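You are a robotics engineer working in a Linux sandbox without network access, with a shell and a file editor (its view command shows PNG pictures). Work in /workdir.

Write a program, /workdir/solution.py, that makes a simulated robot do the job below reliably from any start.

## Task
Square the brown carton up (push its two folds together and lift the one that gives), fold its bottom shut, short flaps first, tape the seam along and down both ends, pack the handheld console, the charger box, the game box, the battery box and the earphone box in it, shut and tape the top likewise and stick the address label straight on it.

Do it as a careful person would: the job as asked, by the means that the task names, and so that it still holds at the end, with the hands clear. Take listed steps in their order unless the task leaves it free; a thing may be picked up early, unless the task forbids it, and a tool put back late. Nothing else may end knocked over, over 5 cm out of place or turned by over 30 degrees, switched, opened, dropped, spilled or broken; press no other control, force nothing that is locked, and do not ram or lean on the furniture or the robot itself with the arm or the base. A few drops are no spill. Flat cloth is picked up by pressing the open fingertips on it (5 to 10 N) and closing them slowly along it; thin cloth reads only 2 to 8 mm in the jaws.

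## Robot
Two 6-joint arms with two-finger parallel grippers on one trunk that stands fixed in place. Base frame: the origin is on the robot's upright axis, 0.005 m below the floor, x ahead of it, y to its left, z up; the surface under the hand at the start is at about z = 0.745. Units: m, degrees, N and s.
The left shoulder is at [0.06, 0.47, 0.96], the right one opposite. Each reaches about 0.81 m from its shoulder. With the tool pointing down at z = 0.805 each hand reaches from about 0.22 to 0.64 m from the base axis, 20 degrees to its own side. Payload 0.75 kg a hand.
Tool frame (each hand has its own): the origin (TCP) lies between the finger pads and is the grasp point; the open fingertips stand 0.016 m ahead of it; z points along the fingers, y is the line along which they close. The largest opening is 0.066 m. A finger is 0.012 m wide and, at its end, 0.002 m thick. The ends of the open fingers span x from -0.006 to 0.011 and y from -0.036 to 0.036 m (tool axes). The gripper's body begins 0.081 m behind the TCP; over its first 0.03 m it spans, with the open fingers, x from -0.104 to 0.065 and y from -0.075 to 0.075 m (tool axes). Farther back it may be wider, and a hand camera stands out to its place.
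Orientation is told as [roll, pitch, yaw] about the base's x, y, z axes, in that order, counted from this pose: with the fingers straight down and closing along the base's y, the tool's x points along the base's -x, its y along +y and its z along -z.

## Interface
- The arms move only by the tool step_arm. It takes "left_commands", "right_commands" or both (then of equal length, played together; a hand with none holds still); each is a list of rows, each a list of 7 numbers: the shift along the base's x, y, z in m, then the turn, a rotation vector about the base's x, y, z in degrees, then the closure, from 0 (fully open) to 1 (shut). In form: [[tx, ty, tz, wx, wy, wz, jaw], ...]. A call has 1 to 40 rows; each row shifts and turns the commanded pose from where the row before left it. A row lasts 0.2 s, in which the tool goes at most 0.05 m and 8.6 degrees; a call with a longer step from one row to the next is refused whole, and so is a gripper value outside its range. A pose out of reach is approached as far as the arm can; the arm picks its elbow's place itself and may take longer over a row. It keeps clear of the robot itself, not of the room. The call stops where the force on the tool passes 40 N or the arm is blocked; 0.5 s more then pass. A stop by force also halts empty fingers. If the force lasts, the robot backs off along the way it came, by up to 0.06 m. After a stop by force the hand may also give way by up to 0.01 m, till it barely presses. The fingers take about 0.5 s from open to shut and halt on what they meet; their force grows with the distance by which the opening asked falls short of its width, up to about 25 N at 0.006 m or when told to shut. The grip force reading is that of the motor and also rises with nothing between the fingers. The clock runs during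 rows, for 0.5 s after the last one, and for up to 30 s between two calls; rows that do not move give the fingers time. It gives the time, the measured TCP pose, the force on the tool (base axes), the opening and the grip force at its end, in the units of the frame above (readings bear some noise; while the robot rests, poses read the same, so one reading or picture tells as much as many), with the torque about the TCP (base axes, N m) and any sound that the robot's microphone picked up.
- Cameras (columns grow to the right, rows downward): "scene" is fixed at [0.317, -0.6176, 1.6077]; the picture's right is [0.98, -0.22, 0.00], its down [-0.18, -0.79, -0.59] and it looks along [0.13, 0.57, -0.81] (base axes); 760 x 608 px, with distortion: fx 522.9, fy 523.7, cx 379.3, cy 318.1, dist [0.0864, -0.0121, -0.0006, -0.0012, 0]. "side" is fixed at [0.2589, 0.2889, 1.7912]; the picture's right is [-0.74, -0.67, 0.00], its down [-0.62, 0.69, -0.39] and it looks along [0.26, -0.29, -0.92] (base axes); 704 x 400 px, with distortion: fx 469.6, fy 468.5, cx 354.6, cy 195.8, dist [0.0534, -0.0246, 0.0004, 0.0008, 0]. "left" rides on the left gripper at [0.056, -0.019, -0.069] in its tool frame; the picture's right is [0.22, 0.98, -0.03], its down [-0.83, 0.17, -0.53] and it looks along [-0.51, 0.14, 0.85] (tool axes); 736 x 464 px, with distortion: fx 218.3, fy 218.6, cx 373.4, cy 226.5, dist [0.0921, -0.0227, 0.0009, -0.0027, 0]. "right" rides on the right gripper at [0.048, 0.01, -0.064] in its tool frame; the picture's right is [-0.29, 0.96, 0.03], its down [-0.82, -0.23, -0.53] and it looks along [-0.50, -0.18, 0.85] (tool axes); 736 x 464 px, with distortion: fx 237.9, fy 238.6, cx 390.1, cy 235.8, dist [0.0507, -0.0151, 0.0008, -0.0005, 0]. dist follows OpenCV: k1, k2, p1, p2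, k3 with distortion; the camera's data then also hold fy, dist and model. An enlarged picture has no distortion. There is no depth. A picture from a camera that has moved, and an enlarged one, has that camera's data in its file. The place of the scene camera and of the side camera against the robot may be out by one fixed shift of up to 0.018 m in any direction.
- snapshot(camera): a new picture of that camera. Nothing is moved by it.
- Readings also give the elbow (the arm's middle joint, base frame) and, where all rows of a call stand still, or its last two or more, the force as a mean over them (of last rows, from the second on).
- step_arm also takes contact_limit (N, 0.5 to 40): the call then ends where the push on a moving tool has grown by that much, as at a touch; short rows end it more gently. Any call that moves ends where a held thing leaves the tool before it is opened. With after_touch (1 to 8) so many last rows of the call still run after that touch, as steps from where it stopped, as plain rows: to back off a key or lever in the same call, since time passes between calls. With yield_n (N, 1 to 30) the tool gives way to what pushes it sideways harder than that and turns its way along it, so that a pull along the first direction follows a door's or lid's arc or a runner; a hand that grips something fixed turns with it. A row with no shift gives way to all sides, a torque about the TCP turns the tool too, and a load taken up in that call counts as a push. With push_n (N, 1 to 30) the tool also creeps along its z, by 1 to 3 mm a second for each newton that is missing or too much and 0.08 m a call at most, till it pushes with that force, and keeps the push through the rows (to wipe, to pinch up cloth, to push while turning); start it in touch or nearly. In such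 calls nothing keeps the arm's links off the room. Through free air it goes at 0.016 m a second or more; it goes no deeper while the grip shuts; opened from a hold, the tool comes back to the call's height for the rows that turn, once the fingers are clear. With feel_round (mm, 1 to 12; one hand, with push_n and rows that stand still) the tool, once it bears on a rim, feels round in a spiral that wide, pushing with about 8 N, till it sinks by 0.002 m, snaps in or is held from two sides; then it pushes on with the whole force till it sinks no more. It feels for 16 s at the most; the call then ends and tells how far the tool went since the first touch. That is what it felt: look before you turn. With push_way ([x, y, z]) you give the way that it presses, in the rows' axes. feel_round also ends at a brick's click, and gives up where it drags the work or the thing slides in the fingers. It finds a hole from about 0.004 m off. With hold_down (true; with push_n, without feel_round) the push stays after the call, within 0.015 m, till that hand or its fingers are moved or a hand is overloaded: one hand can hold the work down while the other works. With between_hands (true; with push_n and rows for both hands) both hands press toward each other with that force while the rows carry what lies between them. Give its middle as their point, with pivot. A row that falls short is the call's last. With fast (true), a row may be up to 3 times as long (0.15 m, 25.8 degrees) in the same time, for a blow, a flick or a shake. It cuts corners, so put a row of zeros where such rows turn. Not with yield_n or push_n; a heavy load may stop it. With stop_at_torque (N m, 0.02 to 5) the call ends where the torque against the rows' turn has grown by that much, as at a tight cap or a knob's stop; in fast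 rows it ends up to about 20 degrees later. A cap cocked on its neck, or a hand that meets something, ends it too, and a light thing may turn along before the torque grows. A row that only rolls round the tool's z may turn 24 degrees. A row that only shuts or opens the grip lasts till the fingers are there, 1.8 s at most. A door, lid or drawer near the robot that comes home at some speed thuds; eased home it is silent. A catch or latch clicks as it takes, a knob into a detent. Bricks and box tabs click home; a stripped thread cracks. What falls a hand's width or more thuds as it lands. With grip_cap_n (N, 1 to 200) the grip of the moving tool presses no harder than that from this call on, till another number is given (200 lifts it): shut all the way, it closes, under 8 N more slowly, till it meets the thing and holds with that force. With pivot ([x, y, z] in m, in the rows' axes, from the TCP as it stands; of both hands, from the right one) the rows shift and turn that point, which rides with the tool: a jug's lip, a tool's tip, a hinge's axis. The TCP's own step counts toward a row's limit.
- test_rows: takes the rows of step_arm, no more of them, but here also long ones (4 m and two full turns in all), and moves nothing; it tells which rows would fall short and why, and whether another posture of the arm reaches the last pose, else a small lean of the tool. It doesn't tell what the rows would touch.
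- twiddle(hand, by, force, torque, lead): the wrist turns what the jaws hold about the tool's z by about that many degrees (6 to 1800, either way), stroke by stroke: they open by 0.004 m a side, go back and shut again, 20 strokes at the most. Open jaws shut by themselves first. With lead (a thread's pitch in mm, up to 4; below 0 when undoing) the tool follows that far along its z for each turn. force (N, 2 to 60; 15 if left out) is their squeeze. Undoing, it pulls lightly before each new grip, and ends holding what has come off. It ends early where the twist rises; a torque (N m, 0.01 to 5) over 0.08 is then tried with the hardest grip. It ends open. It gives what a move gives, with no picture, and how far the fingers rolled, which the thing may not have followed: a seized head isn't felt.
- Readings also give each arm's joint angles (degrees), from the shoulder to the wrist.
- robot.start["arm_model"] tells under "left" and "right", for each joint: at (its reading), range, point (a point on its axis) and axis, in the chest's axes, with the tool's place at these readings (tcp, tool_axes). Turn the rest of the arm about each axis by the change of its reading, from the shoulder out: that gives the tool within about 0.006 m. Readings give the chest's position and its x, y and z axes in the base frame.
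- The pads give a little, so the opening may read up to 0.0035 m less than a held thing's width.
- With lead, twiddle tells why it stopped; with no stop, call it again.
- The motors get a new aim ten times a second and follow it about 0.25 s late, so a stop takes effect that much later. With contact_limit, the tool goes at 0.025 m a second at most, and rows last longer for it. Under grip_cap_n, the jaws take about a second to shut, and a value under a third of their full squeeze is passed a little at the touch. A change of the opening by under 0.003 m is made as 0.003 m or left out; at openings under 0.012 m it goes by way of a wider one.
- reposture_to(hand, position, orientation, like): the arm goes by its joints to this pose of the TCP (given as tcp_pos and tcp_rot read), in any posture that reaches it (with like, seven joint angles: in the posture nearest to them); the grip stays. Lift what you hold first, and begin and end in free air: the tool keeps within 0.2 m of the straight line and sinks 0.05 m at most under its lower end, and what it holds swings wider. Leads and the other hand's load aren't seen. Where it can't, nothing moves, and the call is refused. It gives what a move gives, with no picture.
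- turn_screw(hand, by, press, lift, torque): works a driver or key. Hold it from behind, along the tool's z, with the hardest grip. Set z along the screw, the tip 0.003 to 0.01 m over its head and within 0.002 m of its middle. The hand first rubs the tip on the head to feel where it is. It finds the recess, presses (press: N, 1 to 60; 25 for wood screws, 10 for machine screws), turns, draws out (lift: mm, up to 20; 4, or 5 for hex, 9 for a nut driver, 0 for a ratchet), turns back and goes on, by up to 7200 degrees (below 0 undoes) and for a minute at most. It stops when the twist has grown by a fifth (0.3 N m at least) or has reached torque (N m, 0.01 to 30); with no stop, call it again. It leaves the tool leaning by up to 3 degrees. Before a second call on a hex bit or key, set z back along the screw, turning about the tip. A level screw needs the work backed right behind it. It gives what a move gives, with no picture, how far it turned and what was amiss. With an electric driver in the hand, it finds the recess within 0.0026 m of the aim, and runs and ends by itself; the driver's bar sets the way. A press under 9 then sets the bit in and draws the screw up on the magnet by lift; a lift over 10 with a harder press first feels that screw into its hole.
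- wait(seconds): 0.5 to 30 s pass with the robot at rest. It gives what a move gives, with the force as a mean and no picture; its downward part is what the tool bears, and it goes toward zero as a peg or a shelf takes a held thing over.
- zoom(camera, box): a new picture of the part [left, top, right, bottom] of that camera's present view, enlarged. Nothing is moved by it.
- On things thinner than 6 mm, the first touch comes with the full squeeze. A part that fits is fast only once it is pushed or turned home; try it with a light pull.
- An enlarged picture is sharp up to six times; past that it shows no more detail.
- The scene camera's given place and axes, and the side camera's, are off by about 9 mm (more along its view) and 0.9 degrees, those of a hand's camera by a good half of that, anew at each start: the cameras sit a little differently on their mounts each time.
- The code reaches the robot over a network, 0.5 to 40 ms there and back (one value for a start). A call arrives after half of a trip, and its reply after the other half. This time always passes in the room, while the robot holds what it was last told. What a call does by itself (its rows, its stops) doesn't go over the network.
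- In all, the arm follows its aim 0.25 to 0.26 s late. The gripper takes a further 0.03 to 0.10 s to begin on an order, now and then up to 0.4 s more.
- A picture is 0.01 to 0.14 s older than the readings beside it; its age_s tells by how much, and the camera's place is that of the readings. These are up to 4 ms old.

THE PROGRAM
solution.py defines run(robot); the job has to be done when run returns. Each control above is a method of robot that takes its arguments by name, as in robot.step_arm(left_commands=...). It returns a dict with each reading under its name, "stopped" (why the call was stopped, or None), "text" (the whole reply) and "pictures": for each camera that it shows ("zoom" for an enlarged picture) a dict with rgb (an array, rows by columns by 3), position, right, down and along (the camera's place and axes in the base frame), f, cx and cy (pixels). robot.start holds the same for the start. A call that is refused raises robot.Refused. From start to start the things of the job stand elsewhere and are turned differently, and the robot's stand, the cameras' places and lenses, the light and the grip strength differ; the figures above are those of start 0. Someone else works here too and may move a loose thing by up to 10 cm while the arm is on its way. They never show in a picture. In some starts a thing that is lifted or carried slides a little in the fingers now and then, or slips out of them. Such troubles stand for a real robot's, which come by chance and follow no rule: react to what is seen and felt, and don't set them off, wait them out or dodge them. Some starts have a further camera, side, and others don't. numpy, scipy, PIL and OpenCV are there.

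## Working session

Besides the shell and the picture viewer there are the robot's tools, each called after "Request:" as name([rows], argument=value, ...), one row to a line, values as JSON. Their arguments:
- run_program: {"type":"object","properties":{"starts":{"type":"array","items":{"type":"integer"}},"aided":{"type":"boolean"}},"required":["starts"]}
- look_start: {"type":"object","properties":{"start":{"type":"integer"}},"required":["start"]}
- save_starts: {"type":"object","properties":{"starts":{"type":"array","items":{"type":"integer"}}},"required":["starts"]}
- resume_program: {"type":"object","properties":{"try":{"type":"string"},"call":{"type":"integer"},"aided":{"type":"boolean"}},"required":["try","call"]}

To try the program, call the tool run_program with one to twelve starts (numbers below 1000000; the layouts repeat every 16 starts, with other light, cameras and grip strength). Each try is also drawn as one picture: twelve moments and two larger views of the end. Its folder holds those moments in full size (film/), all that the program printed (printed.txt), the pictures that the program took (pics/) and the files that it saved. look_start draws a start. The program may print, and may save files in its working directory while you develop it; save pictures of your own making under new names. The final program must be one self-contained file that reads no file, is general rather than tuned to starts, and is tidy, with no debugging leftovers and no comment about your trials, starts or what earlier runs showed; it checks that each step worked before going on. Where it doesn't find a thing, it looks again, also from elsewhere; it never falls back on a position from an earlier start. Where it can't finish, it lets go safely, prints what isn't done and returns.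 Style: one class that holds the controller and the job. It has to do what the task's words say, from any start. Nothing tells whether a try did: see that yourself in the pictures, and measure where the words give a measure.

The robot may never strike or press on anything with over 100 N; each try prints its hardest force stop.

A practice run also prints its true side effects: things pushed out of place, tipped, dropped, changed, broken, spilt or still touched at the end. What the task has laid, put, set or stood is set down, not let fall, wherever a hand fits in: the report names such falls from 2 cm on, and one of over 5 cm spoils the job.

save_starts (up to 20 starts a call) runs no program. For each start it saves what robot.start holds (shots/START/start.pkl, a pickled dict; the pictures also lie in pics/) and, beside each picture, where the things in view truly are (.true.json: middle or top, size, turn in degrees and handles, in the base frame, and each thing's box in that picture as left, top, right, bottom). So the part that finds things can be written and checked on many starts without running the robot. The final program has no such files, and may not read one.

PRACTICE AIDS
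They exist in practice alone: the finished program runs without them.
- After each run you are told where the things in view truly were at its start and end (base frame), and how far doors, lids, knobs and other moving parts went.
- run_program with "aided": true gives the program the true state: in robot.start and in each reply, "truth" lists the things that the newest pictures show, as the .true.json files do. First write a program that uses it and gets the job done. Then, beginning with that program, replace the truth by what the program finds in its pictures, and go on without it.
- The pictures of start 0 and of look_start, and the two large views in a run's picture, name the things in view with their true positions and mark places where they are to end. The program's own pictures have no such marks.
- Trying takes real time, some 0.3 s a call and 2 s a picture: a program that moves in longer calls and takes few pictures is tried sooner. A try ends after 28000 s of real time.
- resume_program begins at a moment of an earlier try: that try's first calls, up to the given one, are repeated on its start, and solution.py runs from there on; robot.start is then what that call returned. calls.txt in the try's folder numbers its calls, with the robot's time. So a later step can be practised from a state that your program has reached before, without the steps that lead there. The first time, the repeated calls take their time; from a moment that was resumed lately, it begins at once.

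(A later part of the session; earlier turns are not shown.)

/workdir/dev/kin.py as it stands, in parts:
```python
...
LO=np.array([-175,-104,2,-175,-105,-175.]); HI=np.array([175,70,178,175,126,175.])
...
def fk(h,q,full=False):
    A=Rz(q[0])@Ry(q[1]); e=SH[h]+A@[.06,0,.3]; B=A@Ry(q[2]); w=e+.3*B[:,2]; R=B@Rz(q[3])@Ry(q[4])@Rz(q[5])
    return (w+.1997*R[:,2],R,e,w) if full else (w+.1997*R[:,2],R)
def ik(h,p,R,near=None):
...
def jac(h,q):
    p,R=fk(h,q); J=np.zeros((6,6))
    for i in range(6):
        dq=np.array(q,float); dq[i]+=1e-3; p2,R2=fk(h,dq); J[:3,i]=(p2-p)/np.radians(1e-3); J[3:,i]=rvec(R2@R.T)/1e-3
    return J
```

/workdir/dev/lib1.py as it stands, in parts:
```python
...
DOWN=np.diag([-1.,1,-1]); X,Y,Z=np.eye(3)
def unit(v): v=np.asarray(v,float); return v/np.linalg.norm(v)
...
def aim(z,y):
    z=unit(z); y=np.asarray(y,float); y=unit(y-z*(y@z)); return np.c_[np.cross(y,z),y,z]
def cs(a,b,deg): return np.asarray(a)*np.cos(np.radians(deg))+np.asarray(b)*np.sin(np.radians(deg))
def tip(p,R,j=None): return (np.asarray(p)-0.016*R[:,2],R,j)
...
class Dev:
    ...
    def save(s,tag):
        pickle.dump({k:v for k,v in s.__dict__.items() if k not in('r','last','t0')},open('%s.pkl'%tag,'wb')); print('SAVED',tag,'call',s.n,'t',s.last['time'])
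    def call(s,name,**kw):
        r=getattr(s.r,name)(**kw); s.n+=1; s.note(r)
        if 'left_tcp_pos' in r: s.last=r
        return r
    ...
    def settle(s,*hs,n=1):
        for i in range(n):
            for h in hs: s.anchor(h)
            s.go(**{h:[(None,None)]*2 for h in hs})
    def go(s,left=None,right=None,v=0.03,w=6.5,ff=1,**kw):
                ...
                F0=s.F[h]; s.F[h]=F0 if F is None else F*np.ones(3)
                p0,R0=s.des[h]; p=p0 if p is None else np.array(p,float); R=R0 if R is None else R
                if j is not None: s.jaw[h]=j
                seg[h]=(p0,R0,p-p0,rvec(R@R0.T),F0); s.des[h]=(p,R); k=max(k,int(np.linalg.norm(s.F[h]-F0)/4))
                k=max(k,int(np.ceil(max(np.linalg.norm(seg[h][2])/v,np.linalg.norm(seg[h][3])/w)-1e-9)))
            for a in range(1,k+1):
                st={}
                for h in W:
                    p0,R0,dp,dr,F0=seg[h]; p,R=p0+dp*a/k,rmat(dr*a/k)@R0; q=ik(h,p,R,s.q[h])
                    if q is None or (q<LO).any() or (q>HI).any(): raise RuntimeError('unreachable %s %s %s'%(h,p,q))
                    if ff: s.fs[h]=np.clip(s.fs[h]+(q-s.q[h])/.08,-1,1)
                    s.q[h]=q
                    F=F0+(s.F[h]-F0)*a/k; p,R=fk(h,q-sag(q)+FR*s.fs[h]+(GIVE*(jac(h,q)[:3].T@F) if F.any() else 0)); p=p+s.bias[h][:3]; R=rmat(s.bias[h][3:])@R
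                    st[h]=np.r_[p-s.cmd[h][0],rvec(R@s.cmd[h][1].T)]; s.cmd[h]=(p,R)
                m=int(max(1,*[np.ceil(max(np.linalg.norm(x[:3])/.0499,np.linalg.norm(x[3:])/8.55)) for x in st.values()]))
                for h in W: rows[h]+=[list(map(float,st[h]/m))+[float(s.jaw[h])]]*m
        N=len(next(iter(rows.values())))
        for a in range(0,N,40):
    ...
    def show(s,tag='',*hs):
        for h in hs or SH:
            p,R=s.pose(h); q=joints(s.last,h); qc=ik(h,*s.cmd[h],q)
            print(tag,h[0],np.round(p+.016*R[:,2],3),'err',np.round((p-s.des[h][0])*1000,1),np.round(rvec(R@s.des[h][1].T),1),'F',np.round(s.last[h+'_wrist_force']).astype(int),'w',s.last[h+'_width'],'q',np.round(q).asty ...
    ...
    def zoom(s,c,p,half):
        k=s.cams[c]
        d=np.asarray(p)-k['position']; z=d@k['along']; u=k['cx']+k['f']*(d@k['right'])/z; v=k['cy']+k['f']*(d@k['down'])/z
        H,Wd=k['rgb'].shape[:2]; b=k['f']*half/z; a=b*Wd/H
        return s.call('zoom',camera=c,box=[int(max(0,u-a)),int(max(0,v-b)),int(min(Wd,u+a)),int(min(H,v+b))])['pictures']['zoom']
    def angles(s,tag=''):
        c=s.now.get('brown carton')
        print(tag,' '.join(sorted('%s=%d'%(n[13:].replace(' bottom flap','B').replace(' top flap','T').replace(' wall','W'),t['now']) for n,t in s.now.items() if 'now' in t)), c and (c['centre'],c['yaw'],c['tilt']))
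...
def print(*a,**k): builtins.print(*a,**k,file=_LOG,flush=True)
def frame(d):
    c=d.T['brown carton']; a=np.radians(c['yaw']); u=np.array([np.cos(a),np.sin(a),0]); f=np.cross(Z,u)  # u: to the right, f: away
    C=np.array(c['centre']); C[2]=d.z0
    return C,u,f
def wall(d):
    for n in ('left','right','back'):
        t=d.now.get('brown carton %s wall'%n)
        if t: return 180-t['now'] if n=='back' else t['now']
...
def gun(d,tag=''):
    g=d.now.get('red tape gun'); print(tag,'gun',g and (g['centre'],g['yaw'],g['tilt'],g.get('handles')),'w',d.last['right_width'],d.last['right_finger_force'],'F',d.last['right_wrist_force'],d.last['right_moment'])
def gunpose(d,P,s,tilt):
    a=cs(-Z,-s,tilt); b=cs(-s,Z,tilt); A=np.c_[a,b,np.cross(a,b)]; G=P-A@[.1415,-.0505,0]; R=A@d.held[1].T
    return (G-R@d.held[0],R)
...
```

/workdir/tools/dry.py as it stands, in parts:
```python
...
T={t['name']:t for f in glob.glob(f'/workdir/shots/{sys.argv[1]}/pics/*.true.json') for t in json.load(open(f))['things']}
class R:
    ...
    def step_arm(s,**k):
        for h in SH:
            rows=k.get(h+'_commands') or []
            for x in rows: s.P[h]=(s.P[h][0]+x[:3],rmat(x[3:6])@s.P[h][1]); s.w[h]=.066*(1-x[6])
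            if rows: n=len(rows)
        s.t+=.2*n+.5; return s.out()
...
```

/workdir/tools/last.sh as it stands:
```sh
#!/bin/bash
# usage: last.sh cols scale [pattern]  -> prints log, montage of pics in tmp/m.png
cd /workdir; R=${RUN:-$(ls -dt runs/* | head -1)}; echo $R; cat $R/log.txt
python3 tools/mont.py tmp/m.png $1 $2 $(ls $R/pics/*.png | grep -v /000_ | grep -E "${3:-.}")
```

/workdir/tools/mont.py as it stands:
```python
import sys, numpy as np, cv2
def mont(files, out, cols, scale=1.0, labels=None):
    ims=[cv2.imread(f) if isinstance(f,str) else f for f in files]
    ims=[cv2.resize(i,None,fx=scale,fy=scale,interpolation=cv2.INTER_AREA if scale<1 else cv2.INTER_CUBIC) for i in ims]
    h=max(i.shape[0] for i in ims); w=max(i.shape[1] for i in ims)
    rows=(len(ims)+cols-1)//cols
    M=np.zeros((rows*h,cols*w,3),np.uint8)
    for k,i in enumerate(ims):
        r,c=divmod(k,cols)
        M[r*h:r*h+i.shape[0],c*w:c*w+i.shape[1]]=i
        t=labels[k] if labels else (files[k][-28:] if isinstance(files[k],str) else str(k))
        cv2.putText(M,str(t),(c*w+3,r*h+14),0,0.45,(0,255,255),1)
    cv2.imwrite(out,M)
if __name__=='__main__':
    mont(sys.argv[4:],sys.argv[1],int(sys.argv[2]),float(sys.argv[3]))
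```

Request:
resume_program(try="016_start8", call=24, aided=true)

```text
start 8: the program crashed; ended at 47 s after 13 calls; force stops 0; side effects: pk gun is still touched; pk carton left is still touched; picture: runs/017_start8/film.png
truly, at the start (base frame, m): brown carton middle [0.452, 0.12, 0.748], turned -93.0 degrees; handheld console middle [0.583, 0.411, 0.764], turned -120.0 degrees; brown carton inside top [0.407, 0.122, 0.825], turned -93.0 degrees; charger box middle [0.527, 0.51, 0.771], turned -109.0 degrees; game box middle [0.475, 0.414, 0.763], turned -74.0 degrees; battery box middle [0.435, 0.529, 0.764], turned 3.0 degrees; earphone box middle [0.363, 0.417, 0.767], turned -28.0 degrees; address label middle [0.435, -0.358, 0.83], turned -85.0 degrees; label feeder middle [0.461, -0.356, 0.792], turned -85.0 degrees; red plug middle [0.616, -0.725, 0.752], turned -18.0 degrees; black plug middle [0.647, -0.707, 0.752], turned 57.0 degrees; black job board middle [0.473, 0.452, 0.751], turned 73.0 degrees; cream job board middle [0.495, -0.295, 0.751], turned -85.0 degrees; white plug middle [0.716, -0.669, 0.752], turned 1.0 degrees; red tape gun middle [0.484, -0.235, 0.784], turned 5.0 degrees; brown carton left bottom flap middle [0.369, 0.16, 0.755], turned to 0.0 degrees (shut 90.0, open 0.0)
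truly, at the end (base frame, m): brown carton middle [0.453, 0.119, 0.748], turned -94.0 degrees; handheld console middle [0.583, 0.411, 0.764], turned -120.0 degrees; brown carton inside top [0.409, 0.122, 0.825], turned -94.0 degrees; charger box middle [0.527, 0.51, 0.771], turned -109.0 degrees; game box middle [0.475, 0.414, 0.763], turned -74.0 degrees; battery box middle [0.435, 0.529, 0.764], turned 3.0 degrees; earphone box middle [0.363, 0.417, 0.767], turned -28.0 degrees; address label middle [0.435, -0.358, 0.83], turned -85.0 degrees; brown carton left wall middle [0.456, 0.154, 0.755], turned to 2.0 degrees (shut 90.0, open 0.0); red tape gun middle [0.354, -0.027, 0.943], turned 8.0 degrees; brown carton left bottom flap middle [0.371, 0.16, 0.755], turned to 0.0 degrees (shut 90.0, open 0.0); brown carton left top flap middle [0.54, 0.148, 0.755], turned to 0.0 degrees (shut 90.0, open 0.0); brown carton front bottom flap middle [0.365, 0.125, 0.748], turned to 0.0 degrees (shut 90.0, open 0.0); brown carton front top flap middle [0.542, 0.113, 0.748], turned to 0.0 degrees (shut 90.0, open 0.0); brown carton back wall middle [0.443, -0.031, 0.757], turned to 178.0 degrees (shut 90.0, open 0.0); brown carton back bottom flap middle [0.354, -0.025, 0.757], turned to 0.0 degrees (shut 90.0, open 0.0)
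truly, parts that move: brown carton left bottom flap turns from 90 (shut) to 0 (open) degrees: 0 at the start, 0 to 0 on the way, 0 at the end; brown carton right wall turns from 90 (shut) to 0 (open) degrees: 2 at the start, 2 to 2 on the way, 2 at the end; brown carton right top flap turns from 90 (shut) to 0 (open) degrees: -0 at the start, -0 to -0 on the way, -0 at the end; brown carton right bottom flap turns from 90 (shut) to 0 (open) degrees: -0 at the start, -0 to -0 on the way, -0 at the end; brown carton back wall turns from 90 (shut) to 0 (open) degrees: 178 at the start, 178 to 178 on the way, 178 at the end; brown carton back top flap turns from 90 (shut) to 0 (open) degrees: 0 at the start, 0 to 0 on the way, 0 at the end; brown carton back bottom flap turns from 90 (shut) to 0 (open) degrees: 0 at the start, 0 to 0 on the way, 0 at the end; brown carton left wall turns from 90 (shut) to 0 (open) degrees: 2 at the start, 2 to 2 on the way, 2 at the end
Traceback (most recent call last):
  File "solution.py", line 132, in run
    d.go(right=gunpose(d,P+.03*Z,s,t)); d.go(right=[gunpose(d,P,s,t),(None,None,None,(5-F)*Z)],v=.01); gun(d)
    ~~~~^^^^^^^^^^^^^^^^^^^^^^^^^^^^^^
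  File "solution.py", line 66, in go
    if q is None or (q<LO).any() or (q>HI).any(): raise RuntimeError('unreachable %s %s %s'%(h,p,q))
                                                  ^^^^^^^^^^^^^^^^^^^^^^^^^^^^^^^^^^^^^^^^^^^^^^^^^^
RuntimeError: unreachable right [0.5601 0.0132 0.9384] None
```

```bash
cd /workdir && tools/last.sh 3 .7 zoom
```

```text
runs/017_start8
 gun ([0.513, -0.091, 0.92], 28.0, 95, [[0.48, -0.099, 1.009]]) w 0.0217 33.4 F [1.4, 0.7, 14.5] [-0.11, 0.15, -0.04]
10 r [ 0.405 -0.083  0.947] err [ 0.1 -1.1 -4.5] [ 0.2 -0.3  0.2] F [8 3 7] w 0.0217 q [ 30  18 110  88  48  50] dq [-0.4 -0.2 -0.6  3.1  1.1 -2.7]
 gun ([0.434, -0.09, 0.92], 25.0, 95, [[0.4, -0.098, 1.009]]) w 0.0217 33.2 F [8.4, 2.6, 7.0] [0.17, -0.08, 0.22]
 gun ([0.452, -0.028, 0.917], 8.0, 93, [[0.385, -0.036, 0.984]]) w 0.0217 33.0 F [0.9, 3.4, 9.2] [-0.17, -0.44, -0.15]
33 r [ 0.333 -0.022  0.929] err [ -1.6  -0.9 -10. ] [-1.  -1.6  1.4] F [8 5 1] w 0.0217 q [ 48  16 122 128  34  -1] dq [-0.3  0.7 -0.4  2.1  2.3 -4.4]
 gun ([0.375, -0.03, 0.916], 7.0, 92, [[0.306, -0.037, 0.981]]) w 0.0217 32.7 F [7.5, 4.7, 1.1] [0.16, -0.64, 0.14]
```

View /workdir/tmp/m.png

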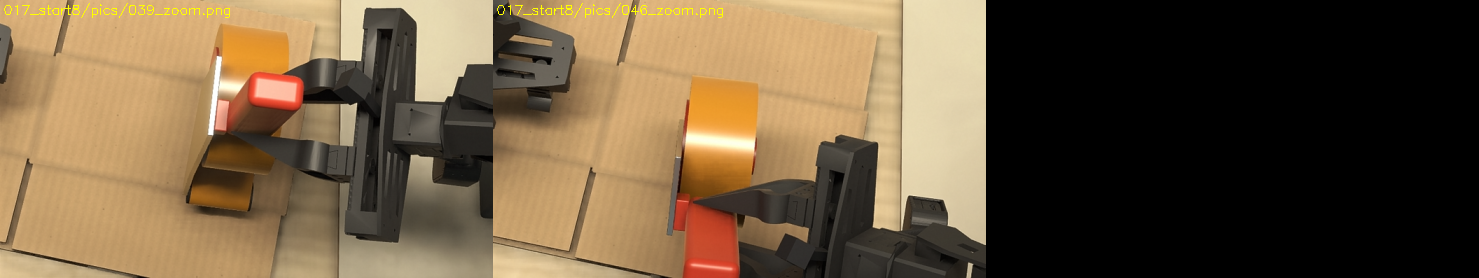

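```bash
cd /workdir && cat > dev/e10.py <<'E'
def run(robot):
    d=Dev(robot,'016_start8/a')
    C,u,f=frame(d); s=unit([-1,0,0]); z=d.z0+.024
    d.go(left=tip(C-.06*u+.004*Z,DOWN),v=.01)
    for P,t,F,L in (([.42,-.03,z],10,10,-.07),([.43,-.1,z],-36,8,.06)):
        P=np.array(P)
        d.go(right=gunpose(d,P+.03*Z,s,t)); d.go(right=[gunpose(d,P-.005*Z,s,t),(None,None,None,(5-F)*Z)],v=.01); gun(d); d.call('wait',seconds=1)
        d.go(right=gunpose(d,P+L*s-.005*Z,s,t),v=.008); d.show(t,'right'); gun(d); d.zoom('scene',P+L*s,.1)
        d.go(right=gunpose(d,P+L*s+.04*Z,s,t)+(None,5*Z),v=.008); d.zoom('side',P+L/2*s,.12)
    d.go(right=gunpose(d,P+L*s+.06*Z,s,10)); d.zoom('scene',P,.15)
E
cat dev/lib1.py dev/e10.py > solution.py; python3 tools/dry.py 8 016_start8/a
```

```text
dry ok, 18 s
```

Request:
resume_program(try="016_start8", call=24, aided=true)

```text
start 8: the program ran to its end; ended at 53 s after 17 calls; force stops 0; side effects: pk gun is still touched; pk carton left is still touched; picture: runs/018_start8/film.png
truly, at the start (base frame, m): brown carton middle [0.452, 0.12, 0.748], turned -93.0 degrees; handheld console middle [0.583, 0.411, 0.764], turned -120.0 degrees; brown carton inside top [0.407, 0.122, 0.825], turned -93.0 degrees; charger box middle [0.527, 0.51, 0.771], turned -109.0 degrees; game box middle [0.475, 0.414, 0.763], turned -74.0 degrees; battery box middle [0.435, 0.529, 0.764], turned 3.0 degrees; earphone box middle [0.363, 0.417, 0.767], turned -28.0 degrees; address label middle [0.435, -0.358, 0.83], turned -85.0 degrees; label feeder middle [0.461, -0.356, 0.792], turned -85.0 degrees; red plug middle [0.616, -0.725, 0.752], turned -18.0 degrees; black plug middle [0.647, -0.707, 0.752], turned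 57.0 degrees; black job board middle [0.473, 0.452, 0.751], turned 73.0 degrees; cream job board middle [0.495, -0.295, 0.751], turned -85.0 degrees; white plug middle [0.716, -0.669, 0.752], turned 1.0 degrees; red tape gun middle [0.484, -0.235, 0.784], turned 5.0 degrees; brown carton left bottom flap middle [0.369, 0.16, 0.755], turned to 0.0 degrees (shut 90.0, open 0.0)
truly, at the end (base frame, m): brown carton middle [0.454, 0.117, 0.748], turned -97.0 degrees; handheld console middle [0.583, 0.411, 0.764], turned -120.0 degrees; brown carton inside top [0.409, 0.122, 0.825], turned -97.0 degrees; charger box middle [0.527, 0.51, 0.771], turned -109.0 degrees; game box middle [0.475, 0.414, 0.763], turned -74.0 degrees; battery box middle [0.435, 0.529, 0.764], turned 3.0 degrees; earphone box middle [0.363, 0.417, 0.767], turned -28.0 degrees; address label middle [0.435, -0.358, 0.83], turned -85.0 degrees; brown carton left wall middle [0.458, 0.152, 0.755], turned to 2.0 degrees (shut 90.0, open 0.0); red tape gun middle [0.404, -0.099, 0.972], turned 28.0 degrees; brown carton left bottom flap middle [0.373, 0.162, 0.755], turned to 0.0 degrees (shut 90.0, open 0.0); brown carton left top flap middle [0.542, 0.142, 0.755], turned to 0.0 degrees (shut 90.0, open 0.0); brown carton front bottom flap middle [0.365, 0.127, 0.748], turned to 0.0 degrees (shut 90.0, open 0.0); brown carton front top flap middle [0.542, 0.107, 0.748], turned to 0.0 degrees (shut 90.0, open 0.0); brown carton back wall middle [0.436, -0.032, 0.757], turned to 178.0 degrees (shut 90.0, open 0.0); brown carton back bottom flap middle [0.348, -0.021, 0.757], turned to 0.0 degrees (shut 90.0, open 0.0)
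truly, parts that move: brown carton left bottom flap turns from 90 (shut) to 0 (open) degrees: 0 at the start, 0 to 0 on the way, 0 at the end; brown carton left wall turns from 90 (shut) to 0 (open) degrees: 2 at the start, 2 to 2 on the way, 2 at the end; brown carton left top flap turns from 90 (shut) to 0 (open) degrees: 0 at the start, 0 to 0 on the way, 0 at the end; brown carton front bottom flap turns from 90 (shut) to 0 (open) degrees: 0 at the start, 0 to 0 on the way, 0 at the end; brown carton front top flap turns from 90 (shut) to 0 (open) degrees: 0 at the start, 0 to 0 on the way, 0 at the end; brown carton back wall turns from 90 (shut) to 0 (open) degrees: 178 at the start, 178 to 178 on the way, 178 at the end; brown carton back bottom flap turns from 90 (shut) to 0 (open) degrees: 0 at the start, 0 to 0 on the way, 0 at the end; brown carton right wall turns from 90 (shut) to 0 (open) degrees: 2 at the start, 2 to 2 on the way, 2 at the end
```

```bash
cd /workdir && tools/last.sh 3 .7 zoom
```

```text
runs/018_start8
 gun ([0.453, -0.027, 0.92], 29.0, 95, [[0.419, -0.036, 1.009]]) w 0.0217 33.1 F [3.6, 2.1, 10.6] [-0.03, -0.01, 0.01]
10 r [ 0.491 -0.02   0.947] err [-3.9  1.6  0.4] [ 0.6  1.7 -0.1] F [-9 -4  8] w 0.0217 q [31 35 81 78 50 68] dq [ 0.3 -2.3  1.   3.3  0.2 -1. ]
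 gun ([0.517, -0.028, 0.919], 34.0, 95, [[0.487, -0.037, 1.009]]) w 0.0217 33.0 F [-9.3, -4.0, 8.2] [-0.01, 0.45, -0.2]
 gun ([0.56, -0.103, 0.854], 172.0, 94, [[0.604, -0.111, 0.938]]) w 0.0217 33.5 F [6.7, 1.0, 7.1] [-0.12, 0.77, 0.23]
-36 r [ 0.508 -0.093  0.881] err [ 3.9 -2.  -6. ] [-0.4  1.5 -1.9] F [16  6  0] w 0.022 q [ 20  51  68  74  77 105] dq [-0.6  0.1  0.8  2.2 -0.9  0.1]
 gun ([0.502, -0.103, 0.85], 173.0, 93, [[0.549, -0.11, 0.932]]) w 0.022 32.5 F [16.1, 6.2, 0.2] [0.16, 0.48, -0.06]
```

View /workdir/tmp/m.png

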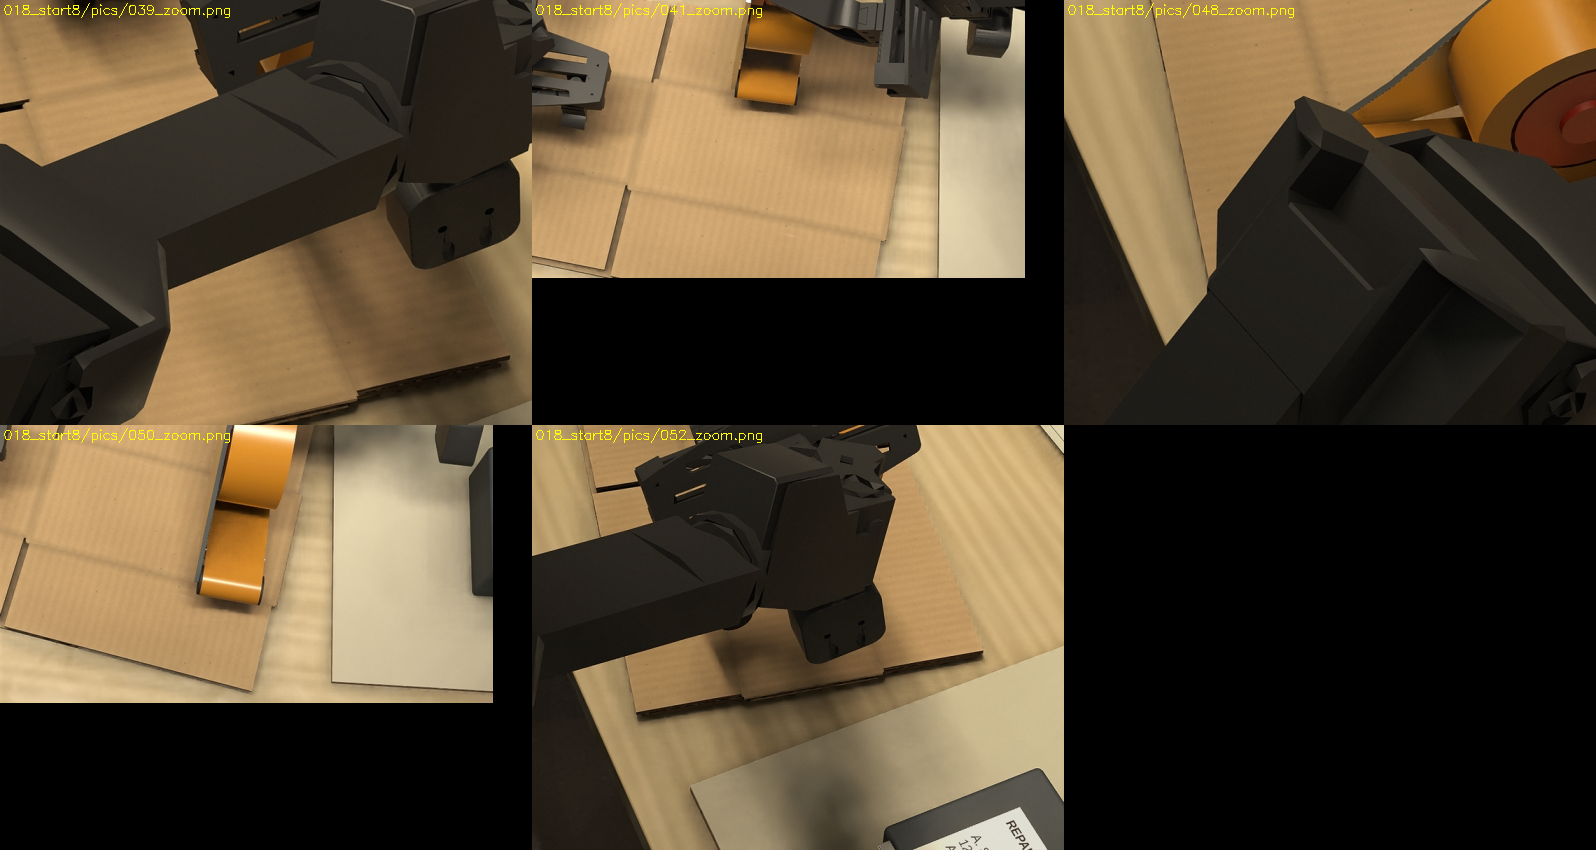

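```bash
cd /workdir
cat > dev/e11.py <<'E'
def run(robot):
    d=Dev(robot,'012_start9/a')
    d.go(right=(d.des['right'][0]+[0,-.09,0],None,None,0),left=(None,None,None,0),v=0.015)
    C,u,f=frame(d); H=C+.11*u; RL=aim(cs(-Z,f,48),-u); P=C-.113*f+.03*u; RR=aim(cs(-Z,-u,12),-f)
    pt=lambda ang:tip(H+.135*cs(u,Z,ang)+.006*cs(u,Z,ang-90),RR)
    d.go(left=[(d.des['left'][0]+.12*Z,None),tip(P-.05*f+.12*Z,RL),tip(P-.03*f+.025*Z,RL)],right=[tip(H+.14*u+.16*Z,RR),tip(H+.135*u+.085*Z,RR)]); d.settle('left','right'); d.show()
    d.go(left=[tip(P+.015*Z,RL),tip(P+.002*Z,RL)+(-8*Z,)],v=.01); d.show('','left'); d.angles(); d.save('a')
    def to(a0,a1):
        d.go(right=[pt(a) for a in np.linspace(a0,a1,int(abs(a1-a0)/5)+1)[1:]],v=.02); print('cmd',a1,'wall',wall(d),d.T['brown carton']['centre'],d.T['brown carton']['yaw'],d.T['brown carton']['tilt'],d.last['right_wrist_force'])
    d.go(right=[tip(H+.085*u+.115*Z,RR),pt(80)],v=.015); a0=80
    for a1 in (90,110,130,150,165):
        to(a0,a1); d.zoom('scene',H+.05*Z,.25)
        for back in (15,30,45,60):
            if a1-back>=60: to(a1-back+15,a1-back); a0=a1-back
    d.go(right=(d.des['right'][0]+.05*Z+.05*u,None)); d.angles(); d.call('wait',seconds=10); d.angles(); d.save('b')
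E
cat dev/lib1.py dev/e11.py > solution.py; python3 tools/dry.py 9 012_start9/a
```

```text
dry ok, 45 s
```

Request:
resume_program(try="012_start9", call=30, aided=true)

```text
start 9: the program ran to its end; ended at 92 s after 34 calls; force stops 0; side effects: none; picture: runs/019_start9/film.png
truly, at the start (base frame, m): brown carton middle [0.445, 0.083, 0.742], turned -89.0 degrees; handheld console middle [0.365, 0.463, 0.758], turned -125.0 degrees; brown carton inside top [0.4, 0.082, 0.819], turned -89.0 degrees; charger box middle [0.446, 0.345, 0.766], turned 147.0 degrees; game box middle [0.476, 0.452, 0.758], turned -5.0 degrees; battery box middle [0.55, 0.344, 0.759], turned -125.0 degrees; earphone box middle [0.582, 0.459, 0.762], turned -120.0 degrees; address label middle [0.39, -0.376, 0.823], turned -91.0 degrees; brown carton back bottom flap middle [0.359, -0.069, 0.751], turned to 0.0 degrees (shut 90.0, open 0.0); brown carton right bottom flap middle [0.363, -0.104, 0.744], turned to -0.0 degrees (shut 90.0, open 0.0); brown carton back wall middle [0.448, -0.067, 0.751], turned to 178.0 degrees (shut 90.0, open 0.0); brown carton front bottom flap middle [0.356, 0.081, 0.742], turned to 0.0 degrees (shut 90.0, open 0.0); brown carton right wall middle [0.448, -0.102, 0.744], turned to 2.0 degrees (shut 90.0, open 0.0); brown carton left bottom flap middle [0.359, 0.116, 0.748], turned to 0.0 degrees (shut 90.0, open 0.0); brown carton left wall middle [0.444, 0.118, 0.748], turned to 2.0 degrees (shut 90.0, open 0.0); brown carton back top flap middle [0.536, -0.065, 0.751], turned to 0.0 degrees (shut 90.0, open 0.0)
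truly, at the end (base frame, m): brown carton middle [0.448, 0.019, 0.742], turned -88.0 degrees; handheld console middle [0.365, 0.463, 0.758], turned -125.0 degrees; brown carton inside top [0.403, 0.018, 0.819], turned -88.0 degrees; charger box middle [0.446, 0.345, 0.766], turned 147.0 degrees; game box middle [0.476, 0.452, 0.758], turned -5.0 degrees; battery box middle [0.55, 0.344, 0.759], turned -125.0 degrees; earphone box middle [0.582, 0.459, 0.762], turned -120.0 degrees; address label middle [0.39, -0.376, 0.823], turned -91.0 degrees; brown carton left wall middle [0.447, 0.066, 0.784], turned to 30.5 degrees (shut 90.0, open 0.0); brown carton left bottom flap middle [0.362, 0.063, 0.784], turned to 0.0 degrees (shut 90.0, open 0.0); brown carton left top flap middle [0.531, 0.068, 0.784], turned to 0.0 degrees (shut 90.0, open 0.0); brown carton front bottom flap middle [0.359, 0.017, 0.742], turned to 0.2 degrees (shut 90.0, open 0.0); brown carton back wall middle [0.451, -0.11, 0.822], turned to 149.5 degrees (shut 90.0, open 0.0); brown carton back top flap middle [0.54, -0.107, 0.822], turned to 0.0 degrees (shut 90.0, open 0.0); brown carton back bottom flap middle [0.362, -0.112, 0.822], turned to 0.0 degrees (shut 90.0, open 0.0); brown carton front top flap middle [0.537, 0.022, 0.742], turned to 0.3 degrees (shut 90.0, open 0.0)
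truly, parts that move: brown carton back bottom flap turns from 90 (shut) to 0 (open) degrees: 0 at the start, 0 to 0 on the way, 0 at the end; brown carton right bottom flap turns from 90 (shut) to 0 (open) degrees: -0 at the start, -0 to -0 on the way, -0 at the end; brown carton back wall turns from 90 (shut) to 0 (open) degrees: 178 at the start, 78.7 to 178 on the way, 149.5 at the end; brown carton front bottom flap turns from 90 (shut) to 0 (open) degrees: 0 at the start, 0 to 0.2 on the way, 0.2 at the end; brown carton right wall turns from 90 (shut) to 0 (open) degrees: 2 at the start, 2 to 101.3 on the way, 30.5 at the end; brown carton left bottom flap turns from 90 (shut) to 0 (open) degrees: 0 at the start, 0 to 0 on the way, 0 at the end; brown carton left wall turns from 90 (shut) to 0 (open) degrees: 2 at the start, 2 to 101.3 on the way, 30.5 at the end; brown carton back top flap turns from 90 (shut) to 0 (open) degrees: 0 at the start, 0 to 0 on the way, 0 at the end
```

```bash
cd /workdir && tools/last.sh 3 .6 zoom
```

```text
runs/019_start9
  !! ['left hand out of reach, approached as far as the arm can: row 10 (row 10: joint 4, 6 at its end (1 is at the shoulder); short by 0.005 m and 2.0 degrees)']
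  !! ['left hand out of reach, approached as far as the arm can: row 1 (row 1: joint 4, 6 at its end (1 is at the shoulder); short by 0.023 m and 7.0 degrees)']
 l [0.384 0.067 0.859] err [79.7 96.4 93.8] [ -0.1   0.5 -52.3] F [ 4 -4 -2] w 0.066 q [ -51   19  118 -175    5  175] dq None
 r [ 0.456 -0.234  0.862] err [ 0.8 -2.2 37. ] [-0.4 -0.2  0.2] F [ 2 -1  2] w 0.066 q [ 26  24  94  12  58 -71] dq [-0.7 -9.2 -3.4 -2.4 11.2  2.7]
 l [0.415 0.071 0.839] err [ 81.  100.   96.4] [ -1.5   0.  -52.2] F [-1 -2  2] w 0.066 q [ -46   24  115 -151    9  153] dq None
 backW=140 frontB=0 leftB=0 leftT=0 leftW=39 rightB=0 rightW=39 ([0.451, 0.013, 0.742], -89.0, 0)
SAVED a call 34 t 44.5
cmd 90 wall 39.6 [0.451, 0.013, 0.742] -89.0 0 [-8.9, -6.5, -1.4]
cmd 75 wall 39.6 [0.451, 0.013, 0.742] -89.0 0 [9.1, 6.2, 0.9]
cmd 60 wall 39.6 [0.451, 0.013, 0.742] -89.0 0 [7.4, 4.0, -1.7]
cmd 110 wall 39.6 [0.451, 0.013, 0.742] -89.0 0 [-9.6, -9.7, -2.5]
cmd 95 wall 39.6 [0.451, 0.013, 0.742] -89.0 0 [10.6, 9.6, 0.4]
cmd 80 wall 39.6 [0.451, 0.013, 0.742] -89.0 0 [9.9, 7.4, 0.2]
cmd 65 wall 39.6 [0.451, 0.013, 0.742] -89.0 0 [9.5, 5.8, -0.8]
cmd 130 wall 39.6 [0.451, 0.013, 0.742] -89.0 0 [-10.0, -10.1, -1.1]
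cmd 115 wall 39.6 [0.451, 0.013, 0.742] -89.0 0 [10.6, 11.5, 0.2]
cmd 100 wall 39.6 [0.451, 0.013, 0.742] -89.0 0 [10.6, 9.8, -0.1]
cmd 85 wall 39.6 [0.451, 0.013, 0.742] -89.0 0 [9.3, 8.0, 0.9]
cmd 70 wall 39.6 [0.451, 0.013, 0.742] -89.0 0 [9.6, 6.7, -0.6]
cmd 150 wall 39.6 [0.451, 0.013, 0.742] -89.0 0 [6.8, 2.7, 5.5]
cmd 135 wall 36.1 [0.451, 0.014, 0.742] -89.0 0 [13.0, 14.2, 0.8]
cmd 120 wall 36.1 [0.451, 0.014, 0.742] -89.0 0 [12.9, 12.3, 0.5]
cmd 105 wall 36.1 [0.451, 0.014, 0.742] -89.0 0 [10.8, 11.3, 0.1]
cmd 90 wall 36.1 [0.451, 0.014, 0.742] -89.0 0 [10.1, 8.8, 0.0]
cmd 165 wall 32.6 [0.449, 0.021, 0.742] -89.0 0 [-0.9, -7.6, -2.9]
cmd 150 wall 30.5 [0.448, 0.019, 0.742] -88.0 0 [10.2, 11.8, -1.4]
cmd 135 wall 30.5 [0.448, 0.019, 0.742] -88.0 0 [13.0, 13.0, 0.6]
cmd 120 wall 30.5 [0.448, 0.019, 0.742] -88.0 0 [11.6, 12.0, 0.6]
cmd 105 wall 30.5 [0.448, 0.019, 0.742] -88.0 0 [10.2, 9.6, 0.5]
 backB=0 backT=0 backW=149 frontB=0 frontT=0 leftB=0 leftT=0 leftW=30 ([0.448, 0.019, 0.742], -88.0, 0)
 backB=0 backT=0 backW=149 frontB=0 frontT=0 leftB=0 leftT=0 leftW=30 ([0.448, 0.019, 0.742], -88.0, 0)
SAVED b call 64 t 92.4
```

View /workdir/tmp/m.png

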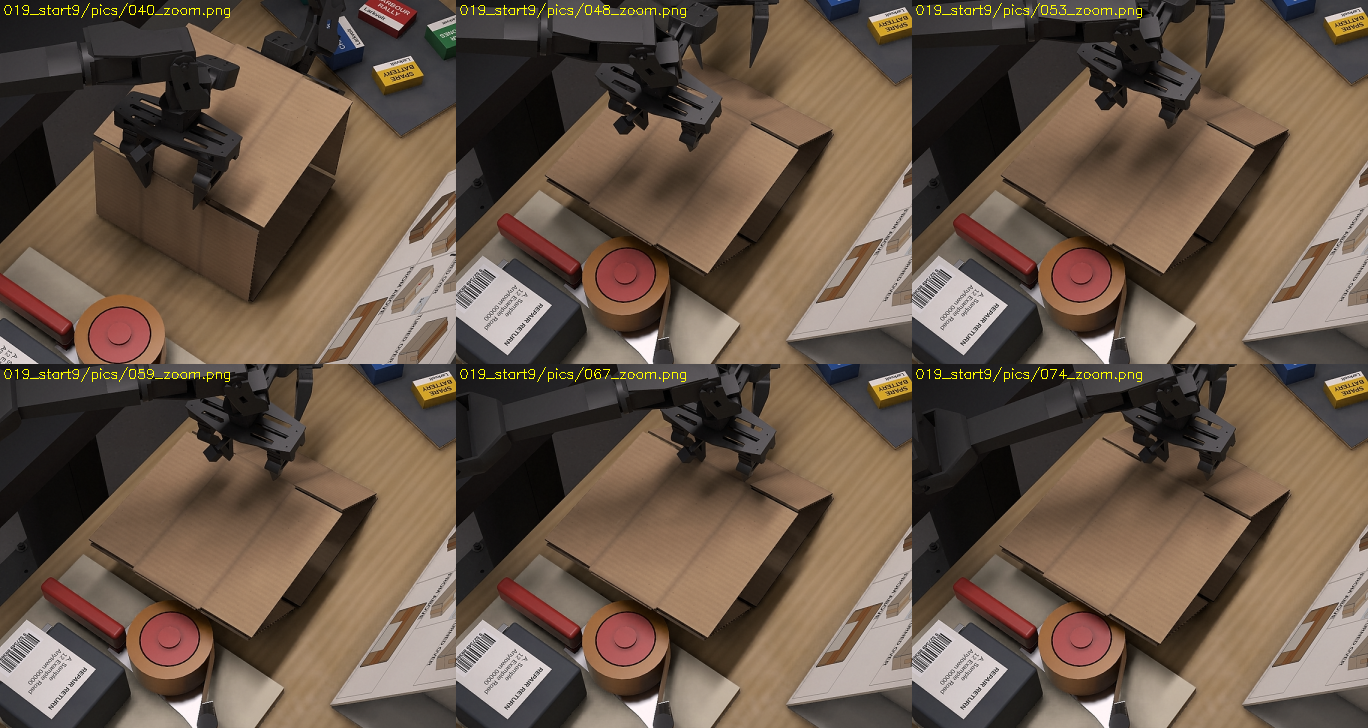

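```bash
cd /workdir && python3 - <<'E'
s=open('dev/lib1.py').read()
s=s.replace("q=ik(h,p,R,s.q[h])\n                    if q is None or (q<LO).any() or (q>HI).any():","q=ik(h,p,R)\n                    if q is None or (q<LO).any() or (q>HI).any() or q[4]<12 or np.abs(q-s.q[h]).max()>40:")
s+='''
def swing(d,h,*poses,v=.04,w=7.):
    out=[]; p0=d.des[h][0]; q0=d.q[h]
    for P in poses:
        q1=ik(h,*P[:2])
        if q1 is None: raise RuntimeError('unreachable %s %s'%(h,P[0]))
        n=int(max(np.abs(q1-q0)[3:].max()/w,np.linalg.norm(P[0]-p0)/v))+1
        for i in range(1,n+1):
            q=q0+(q1-q0)*i/n; p=p0+(P[0]-p0)*i/n
            for _ in range(6):
                J=jac(h,q)[:3,:3]; q[:3]+=np.degrees(np.linalg.solve(J.T@J+1e-4*np.eye(3),J.T@(p-fk(h,q)[0]))); q[2]=max(q[2],16)
            out.append(fk(h,q)+tuple(P[2:]))
        out[-1]=tuple(P); p0,q0=P[0],q1
    return out
def fly(d,left=None,right=None):
    return d.go(**{h:swing(d,h,*(x if isinstance(x,list) else [x])) for h,x in (('left',left),('right',right)) if x is not None},v=.045,w=8.4)
'''
open('dev/lib1.py','w').write(s)
s=open('dev/e11.py').read()
s=s.replace("d.go(left=[(d.des['left'][0]+.12*Z,None),","fly(d,left=[(d.des['left'][0]+.12*Z,d.des['left'][1]),")
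s=s.replace("right=[tip(H+.14*u+.16*Z,RR),tip(H+.135*u+.085*Z,RR)]); d.settle('left','right'); d.show()","right=[tip(H+.14*u+.14*Z,RR)]); d.show(); d.settle('left','right'); d.show(); d.go(right=tip(H+.135*u+.082*Z,RR))")
open('dev/e11.py','w').write(s)
E
cat dev/lib1.py dev/e11.py > solution.py; python3 tools/dry.py 9 012_start9/a; cut -c1-150 tmp/log.txt | head -5
```

```text
 l [ 0.309 -0.028  0.776] err [ 3.4 -6.5 11.1] [-1.4 -0.4  0.3] F [0 0 0] w 0.066 q [ -80   51   77 -121  -59   63] dq [-0.  -1.7 -0.4  0.2 -0.   0. ]
 r [ 0.458 -0.237  0.9  ] err [ 5.3  1.7 19.9] [ 0.5 -2.5 -0. ] F [0 1 1] w 0.066 q [ 26  19  93  12  61 -71] dq [ 0.  -1.3 -0.4  0.  -0.   0. ]Traceback (most recent call last):
  File "/workdir/tools/dry.py", line 26, in <module>
    os.chdir('/workdir/tmp'); r=R(); runpy.run_path('/workdir/solution.py')['run'](r); print('dry ok, %.0f s'%r.t)
                                     ~~~~~~~~~~~~~~~~~~~~~~~~~~~~~~~~~~~~~~~~~~~~~^^^
  File "/workdir/solution.py", line 147, in run
    fly(d,left=[(d.des['left'][0]+.12*Z,d.des['left'][1]),tip(P-.05*f+.12*Z,RL),tip(P-.03*f+.025*Z,RL)],right=[tip(H+.14*u+.14*Z,RR)]); d.show(); d.settle('left','right'); d.show(); d.go(right=tip(H+.135*u+.082*Z,RR))
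                                                                                                                                                  ~~~~~~~~^^^^^^^^^^^^^^^^
  File "/workdir/solution.py", line 49, in settle
    s.go(**{h:[(None,None)]*2 for h in hs})
    ~~~~^^^^^^^^^^^^^^^^^^^^^^^^^^^^^^^^^^^
  File "/workdir/solution.py", line 66, in go
    if q is None or (q<LO).any() or (q>HI).any() or q[4]<12 or np.abs(q-s.q[h]).max()>40: raise RuntimeError('unreachable %s %s %s'%(h,p,q))
                                                                                          ^^^^^^^^^^^^^^^^^^^^^^^^^^^^^^^^^^^^^^^^^^^^^^^^^^
RuntimeError: unreachable left [ 0.2937 -0.0217  0.7757] [ -80.2118   51.1358   78.7042   59.0137   58.9454 -117.6529]
```

```bash
cd /workdir && python3 - <<'E'
s=open('tools/dry.py').read()
s=s.replace("s.w[h]=.066*(1-x[6])","s.w[h]=.066*(1-x[6]); q=ik(h,*s.P[h],s.q[h]); s.q[h]=s.q[h] if q is None else q")
open('tools/dry.py','w').write(s)
E
python3 tools/dry.py 9 012_start9/a; cut -c1-150 tmp/log.txt | head -5
```

```text
dry ok, 49 s
 l [ 0.309 -0.028  0.776] err [ 3.4 -6.5 11.1] [-1.4 -0.4  0.3] F [0 0 0] w 0.066 q [ -80   51   77   59   59 -117] dq [-0.  -1.7 -0.4  0.2  0.   0. ]
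 r [ 0.458 -0.237  0.9  ] err [ 5.3  1.7 19.9] [ 0.5 -2.5 -0. ] F [0 1 1] w 0.066 q [ 26  19  93  12  61 -71] dq [ 0.  -1.3 -0.4  0.  -0.   0. ]
 l [ 0.302 -0.018  0.761] err [-3.4  3.2 -4.2] [ 0.8  0.2 -0.3] F [0 0 0] w 0.066 q [ -81   51   79   59   59 -118] dq [-0.  -1.7 -0.4  0.2  0.   0. ]
 r [ 0.451 -0.24   0.865] err [ -1.   -0.5 -15.2] [-0.8  1.7 -0. ] F [0 1 1] w 0.066 q [ 25  23  94  13  61 -71] dq [ 0.  -1.3 -0.4  0.  -0.   0. ]
 l [ 0.333 -0.015  0.73 ] err [ -2.2   5.6 -12.3] [1.2 0.8 0.2] F [0 0 0] w 0.066 q [ -77   56   76   60   56 -117] dq [-0.  -1.7 -0.4  0.1  0.   0. ]
```

Request:
resume_program(try="012_start9", call=30, aided=true)

```text
start 9: the program ran to its end; ended at 99 s after 35 calls; force stops 0; side effects: pk carton front bottom is still touched; picture: runs/020_start9/film.png
truly, at the start (base frame, m): brown carton middle [0.445, 0.083, 0.742], turned -89.0 degrees; handheld console middle [0.365, 0.463, 0.758], turned -125.0 degrees; brown carton inside top [0.4, 0.082, 0.819], turned -89.0 degrees; charger box middle [0.446, 0.345, 0.766], turned 147.0 degrees; game box middle [0.476, 0.452, 0.758], turned -5.0 degrees; battery box middle [0.55, 0.344, 0.759], turned -125.0 degrees; earphone box middle [0.582, 0.459, 0.762], turned -120.0 degrees; address label middle [0.39, -0.376, 0.823], turned -91.0 degrees; brown carton back bottom flap middle [0.359, -0.069, 0.751], turned to 0.0 degrees (shut 90.0, open 0.0); brown carton right bottom flap middle [0.363, -0.104, 0.744], turned to -0.0 degrees (shut 90.0, open 0.0); brown carton back wall middle [0.448, -0.067, 0.751], turned to 178.0 degrees (shut 90.0, open 0.0); brown carton front bottom flap middle [0.356, 0.081, 0.742], turned to 0.0 degrees (shut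 90.0, open 0.0); brown carton right wall middle [0.448, -0.102, 0.744], turned to 2.0 degrees (shut 90.0, open 0.0); brown carton left bottom flap middle [0.359, 0.116, 0.748], turned to 0.0 degrees (shut 90.0, open 0.0); brown carton left wall middle [0.444, 0.118, 0.748], turned to 2.0 degrees (shut 90.0, open 0.0); brown carton back top flap middle [0.536, -0.065, 0.751], turned to 0.0 degrees (shut 90.0, open 0.0)
truly, at the end (base frame, m): brown carton middle [0.466, 0.066, 0.742], turned -78.0 degrees; handheld console middle [0.365, 0.463, 0.758], turned -125.0 degrees; charger box middle [0.446, 0.345, 0.766], turned 147.0 degrees; game box middle [0.476, 0.452, 0.758], turned -5.0 degrees; battery box middle [0.55, 0.344, 0.759], turned -125.0 degrees; earphone box middle [0.582, 0.459, 0.762], turned -120.0 degrees; address label middle [0.39, -0.376, 0.823], turned -91.0 degrees; brown carton front bottom flap middle [0.379, 0.048, 0.742], turned to -0.0 degrees (shut 90.0, open 0.0); brown carton right bottom flap middle [0.406, -0.063, 0.819], turned to 0.2 degrees (shut 90.0, open 0.0); brown carton right wall middle [0.489, -0.045, 0.819], turned to 88.2 degrees (shut 90.0, open 0.0); brown carton back bottom flap middle [0.38, 0.044, 0.895], turned to 1.4 degrees (shut 90.0, open 0.0); brown carton left bottom flap middle [0.36, 0.156, 0.819], turned to 0.0 degrees (shut 90.0, open 0.0); brown carton right top flap middle [0.572, -0.028, 0.819], turned to 0.1 degrees (shut 90.0, open 0.0); brown carton back wall middle [0.466, 0.062, 0.895], turned to 91.8 degrees (shut 90.0, open 0.0); red tape gun middle [0.45, -0.258, 0.777], turned -1.0 degrees; brown carton left wall middle [0.443, 0.173, 0.819], turned to 88.2 degrees (shut 90.0, open 0.0)
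truly, parts that move: brown carton back bottom flap turns from 90 (shut) to 0 (open) degrees: 0 at the start, 0 to 2.1 on the way, 1.4 at the end; brown carton right bottom flap turns from 90 (shut) to 0 (open) degrees: -0 at the start, -5.3 to 0.2 on the way, 0.2 at the end; brown carton back wall turns from 90 (shut) to 0 (open) degrees: 178 at the start, 45 to 178 on the way, 91.8 at the end; brown carton front bottom flap turns from 90 (shut) to 0 (open) degrees: 0 at the start, 0 to 2.4 on the way, -0 at the end; brown carton right wall turns from 90 (shut) to 0 (open) degrees: 2 at the start, 2 to 135 on the way, 88.2 at the end; brown carton left bottom flap turns from 90 (shut) to 0 (open) degrees: 0 at the start, 0 to 0 on the way, 0 at the end; brown carton left wall turns from 90 (shut) to 0 (open) degrees: 2 at the start, 2 to 135 on the way, 88.2 at the end; brown carton back top flap turns from 90 (shut) to 0 (open) degrees: 0 at the start, 0 to 0 on the way, 0 at the end
```

```bash
cd /workdir && tools/last.sh 3 .6 zoom
```

```text
runs/020_start9
 l [ 0.306 -0.023  0.768] err [-2.6 -3.3  3.1] [ 0.2 -0.2  0.6] F [-2  9  4] w 0.066 q [ -80   51   78   58   60 -117] dq [-0.6 -0.7 -0.7 -0.7  1.1  0.5]
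 r [ 0.456 -0.237  0.877] err [ 0.9  0.1 -2.9] [-0.3  0.4  0.1] F [ 8  4 -2] w 0.066 q [ 25  22  92  12  61 -71] dq [-0.2  1.3 -0.2  0.6  0.  -0.5]
 l [ 0.309 -0.018  0.76 ] err [ 0.2  1.2 -5. ] [ 0.1  0.1 -0. ] F [  1 -10  -5] w 0.066 q [ -80   52   79   59   58 -118] dq [-0.5  1.7 -1.5 -0.6  0.8  0.1]
 r [ 0.456 -0.237  0.88 ] err [ 0.6 -0.4  0.4] [-0.2 -0.1  0.1] F [ 8  4 -1] w 0.066 q [ 25  22  93  12  61 -71] dq [-0.2  1.4 -0.2  0.4  0.2 -0.5]
 l [ 0.344 -0.02   0.748] err [ 5.5 -0.3  6.2] [-1.6 -0.8  0. ] F [-1  6 16] w 0.066 q [ -76   54   77   63   55 -119] dq [-0.1 -2.7 -0.1  1.4  0.3 -1.4]
 backB=0 backW=140 frontB=0 leftB=0 rightB=0 rightT=0 rightW=39 ([0.451, 0.013, 0.742], -89.0, 0)
SAVED a call 35 t 51.2
cmd 90 wall 87.1 [0.449, 0.02, 0.742] -86.0 0 [-7.1, -6.8, 7.2]
cmd 75 wall 73.0 [0.449, 0.02, 0.742] -86.0 0 [8.4, 2.2, 5.8]
cmd 60 wall 59.4 [0.449, 0.02, 0.742] -86.0 0 [9.1, 1.9, 4.3]
cmd 110 wall 107.1 [0.449, 0.02, 0.742] -86.0 0 [-9.0, -10.3, -0.4]
cmd 95 wall 94.1 [0.449, 0.02, 0.742] -86.0 0 [9.8, 7.9, -0.4]
cmd 80 wall 94.0 [0.449, 0.02, 0.742] -86.0 0 [8.6, 7.1, -0.8]
cmd 65 wall 94.0 [0.449, 0.02, 0.742] -86.0 0 [8.3, 6.3, -2.4]
cmd 130 wall 127.0 [0.449, 0.02, 0.742] -86.0 0 [-10.9, -12.5, 0.3]
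cmd 115 wall 113.2 [0.449, 0.02, 0.742] -86.0 0 [10.8, 10.7, 0.5]
cmd 100 wall 97.5 [0.449, 0.02, 0.742] -86.0 0 [9.6, 8.1, -0.9]
cmd 85 wall 95.1 [0.449, 0.02, 0.742] -86.0 0 [9.1, 8.3, -1.0]
cmd 70 wall 95.1 [0.449, 0.02, 0.742] -86.0 0 [8.9, 6.6, -1.1]
cmd 150 wall 135.0 [0.455, 0.036, 0.742] -83.0 0 [-9.6, -20.6, 16.5]
cmd 135 wall 131.2 [0.455, 0.036, 0.742] -83.0 0 [12.8, 12.9, 0.6]
cmd 120 wall 114.3 [0.455, 0.036, 0.742] -83.0 0 [12.1, 11.3, -0.3]
cmd 105 wall 97.7 [0.455, 0.036, 0.742] -83.0 0 [10.6, 8.7, -1.4]
cmd 90 wall 84.0 [0.455, 0.036, 0.742] -83.0 0 [10.7, 7.7, -0.2]
cmd 165 wall 135.0 [0.465, 0.065, 0.742] -78.0 0 [-9.6, -21.7, 28.9]
cmd 150 wall 135.0 [0.465, 0.066, 0.744] -78.0 2 [12.1, 11.8, 2.9]
cmd 135 wall 120.5 [0.466, 0.066, 0.742] -78.0 0 [12.5, 11.9, -0.6]
cmd 120 wall 102.5 [0.466, 0.066, 0.742] -78.0 0 [10.5, 11.1, -1.1]
cmd 105 wall 89.3 [0.466, 0.066, 0.742] -78.0 0 [10.2, 9.1, -0.4]
 backB=1 backW=91 frontB=0 leftB=0 leftW=88 rightB=0 rightT=0 rightW=88 ([0.466, 0.066, 0.742], -78.0, 0)
 backB=1 backW=91 frontB=0 leftB=0 leftW=88 rightB=0 rightT=0 rightW=88 ([0.466, 0.066, 0.742], -78.0, 0)
SAVED b call 65 t 99.1
```

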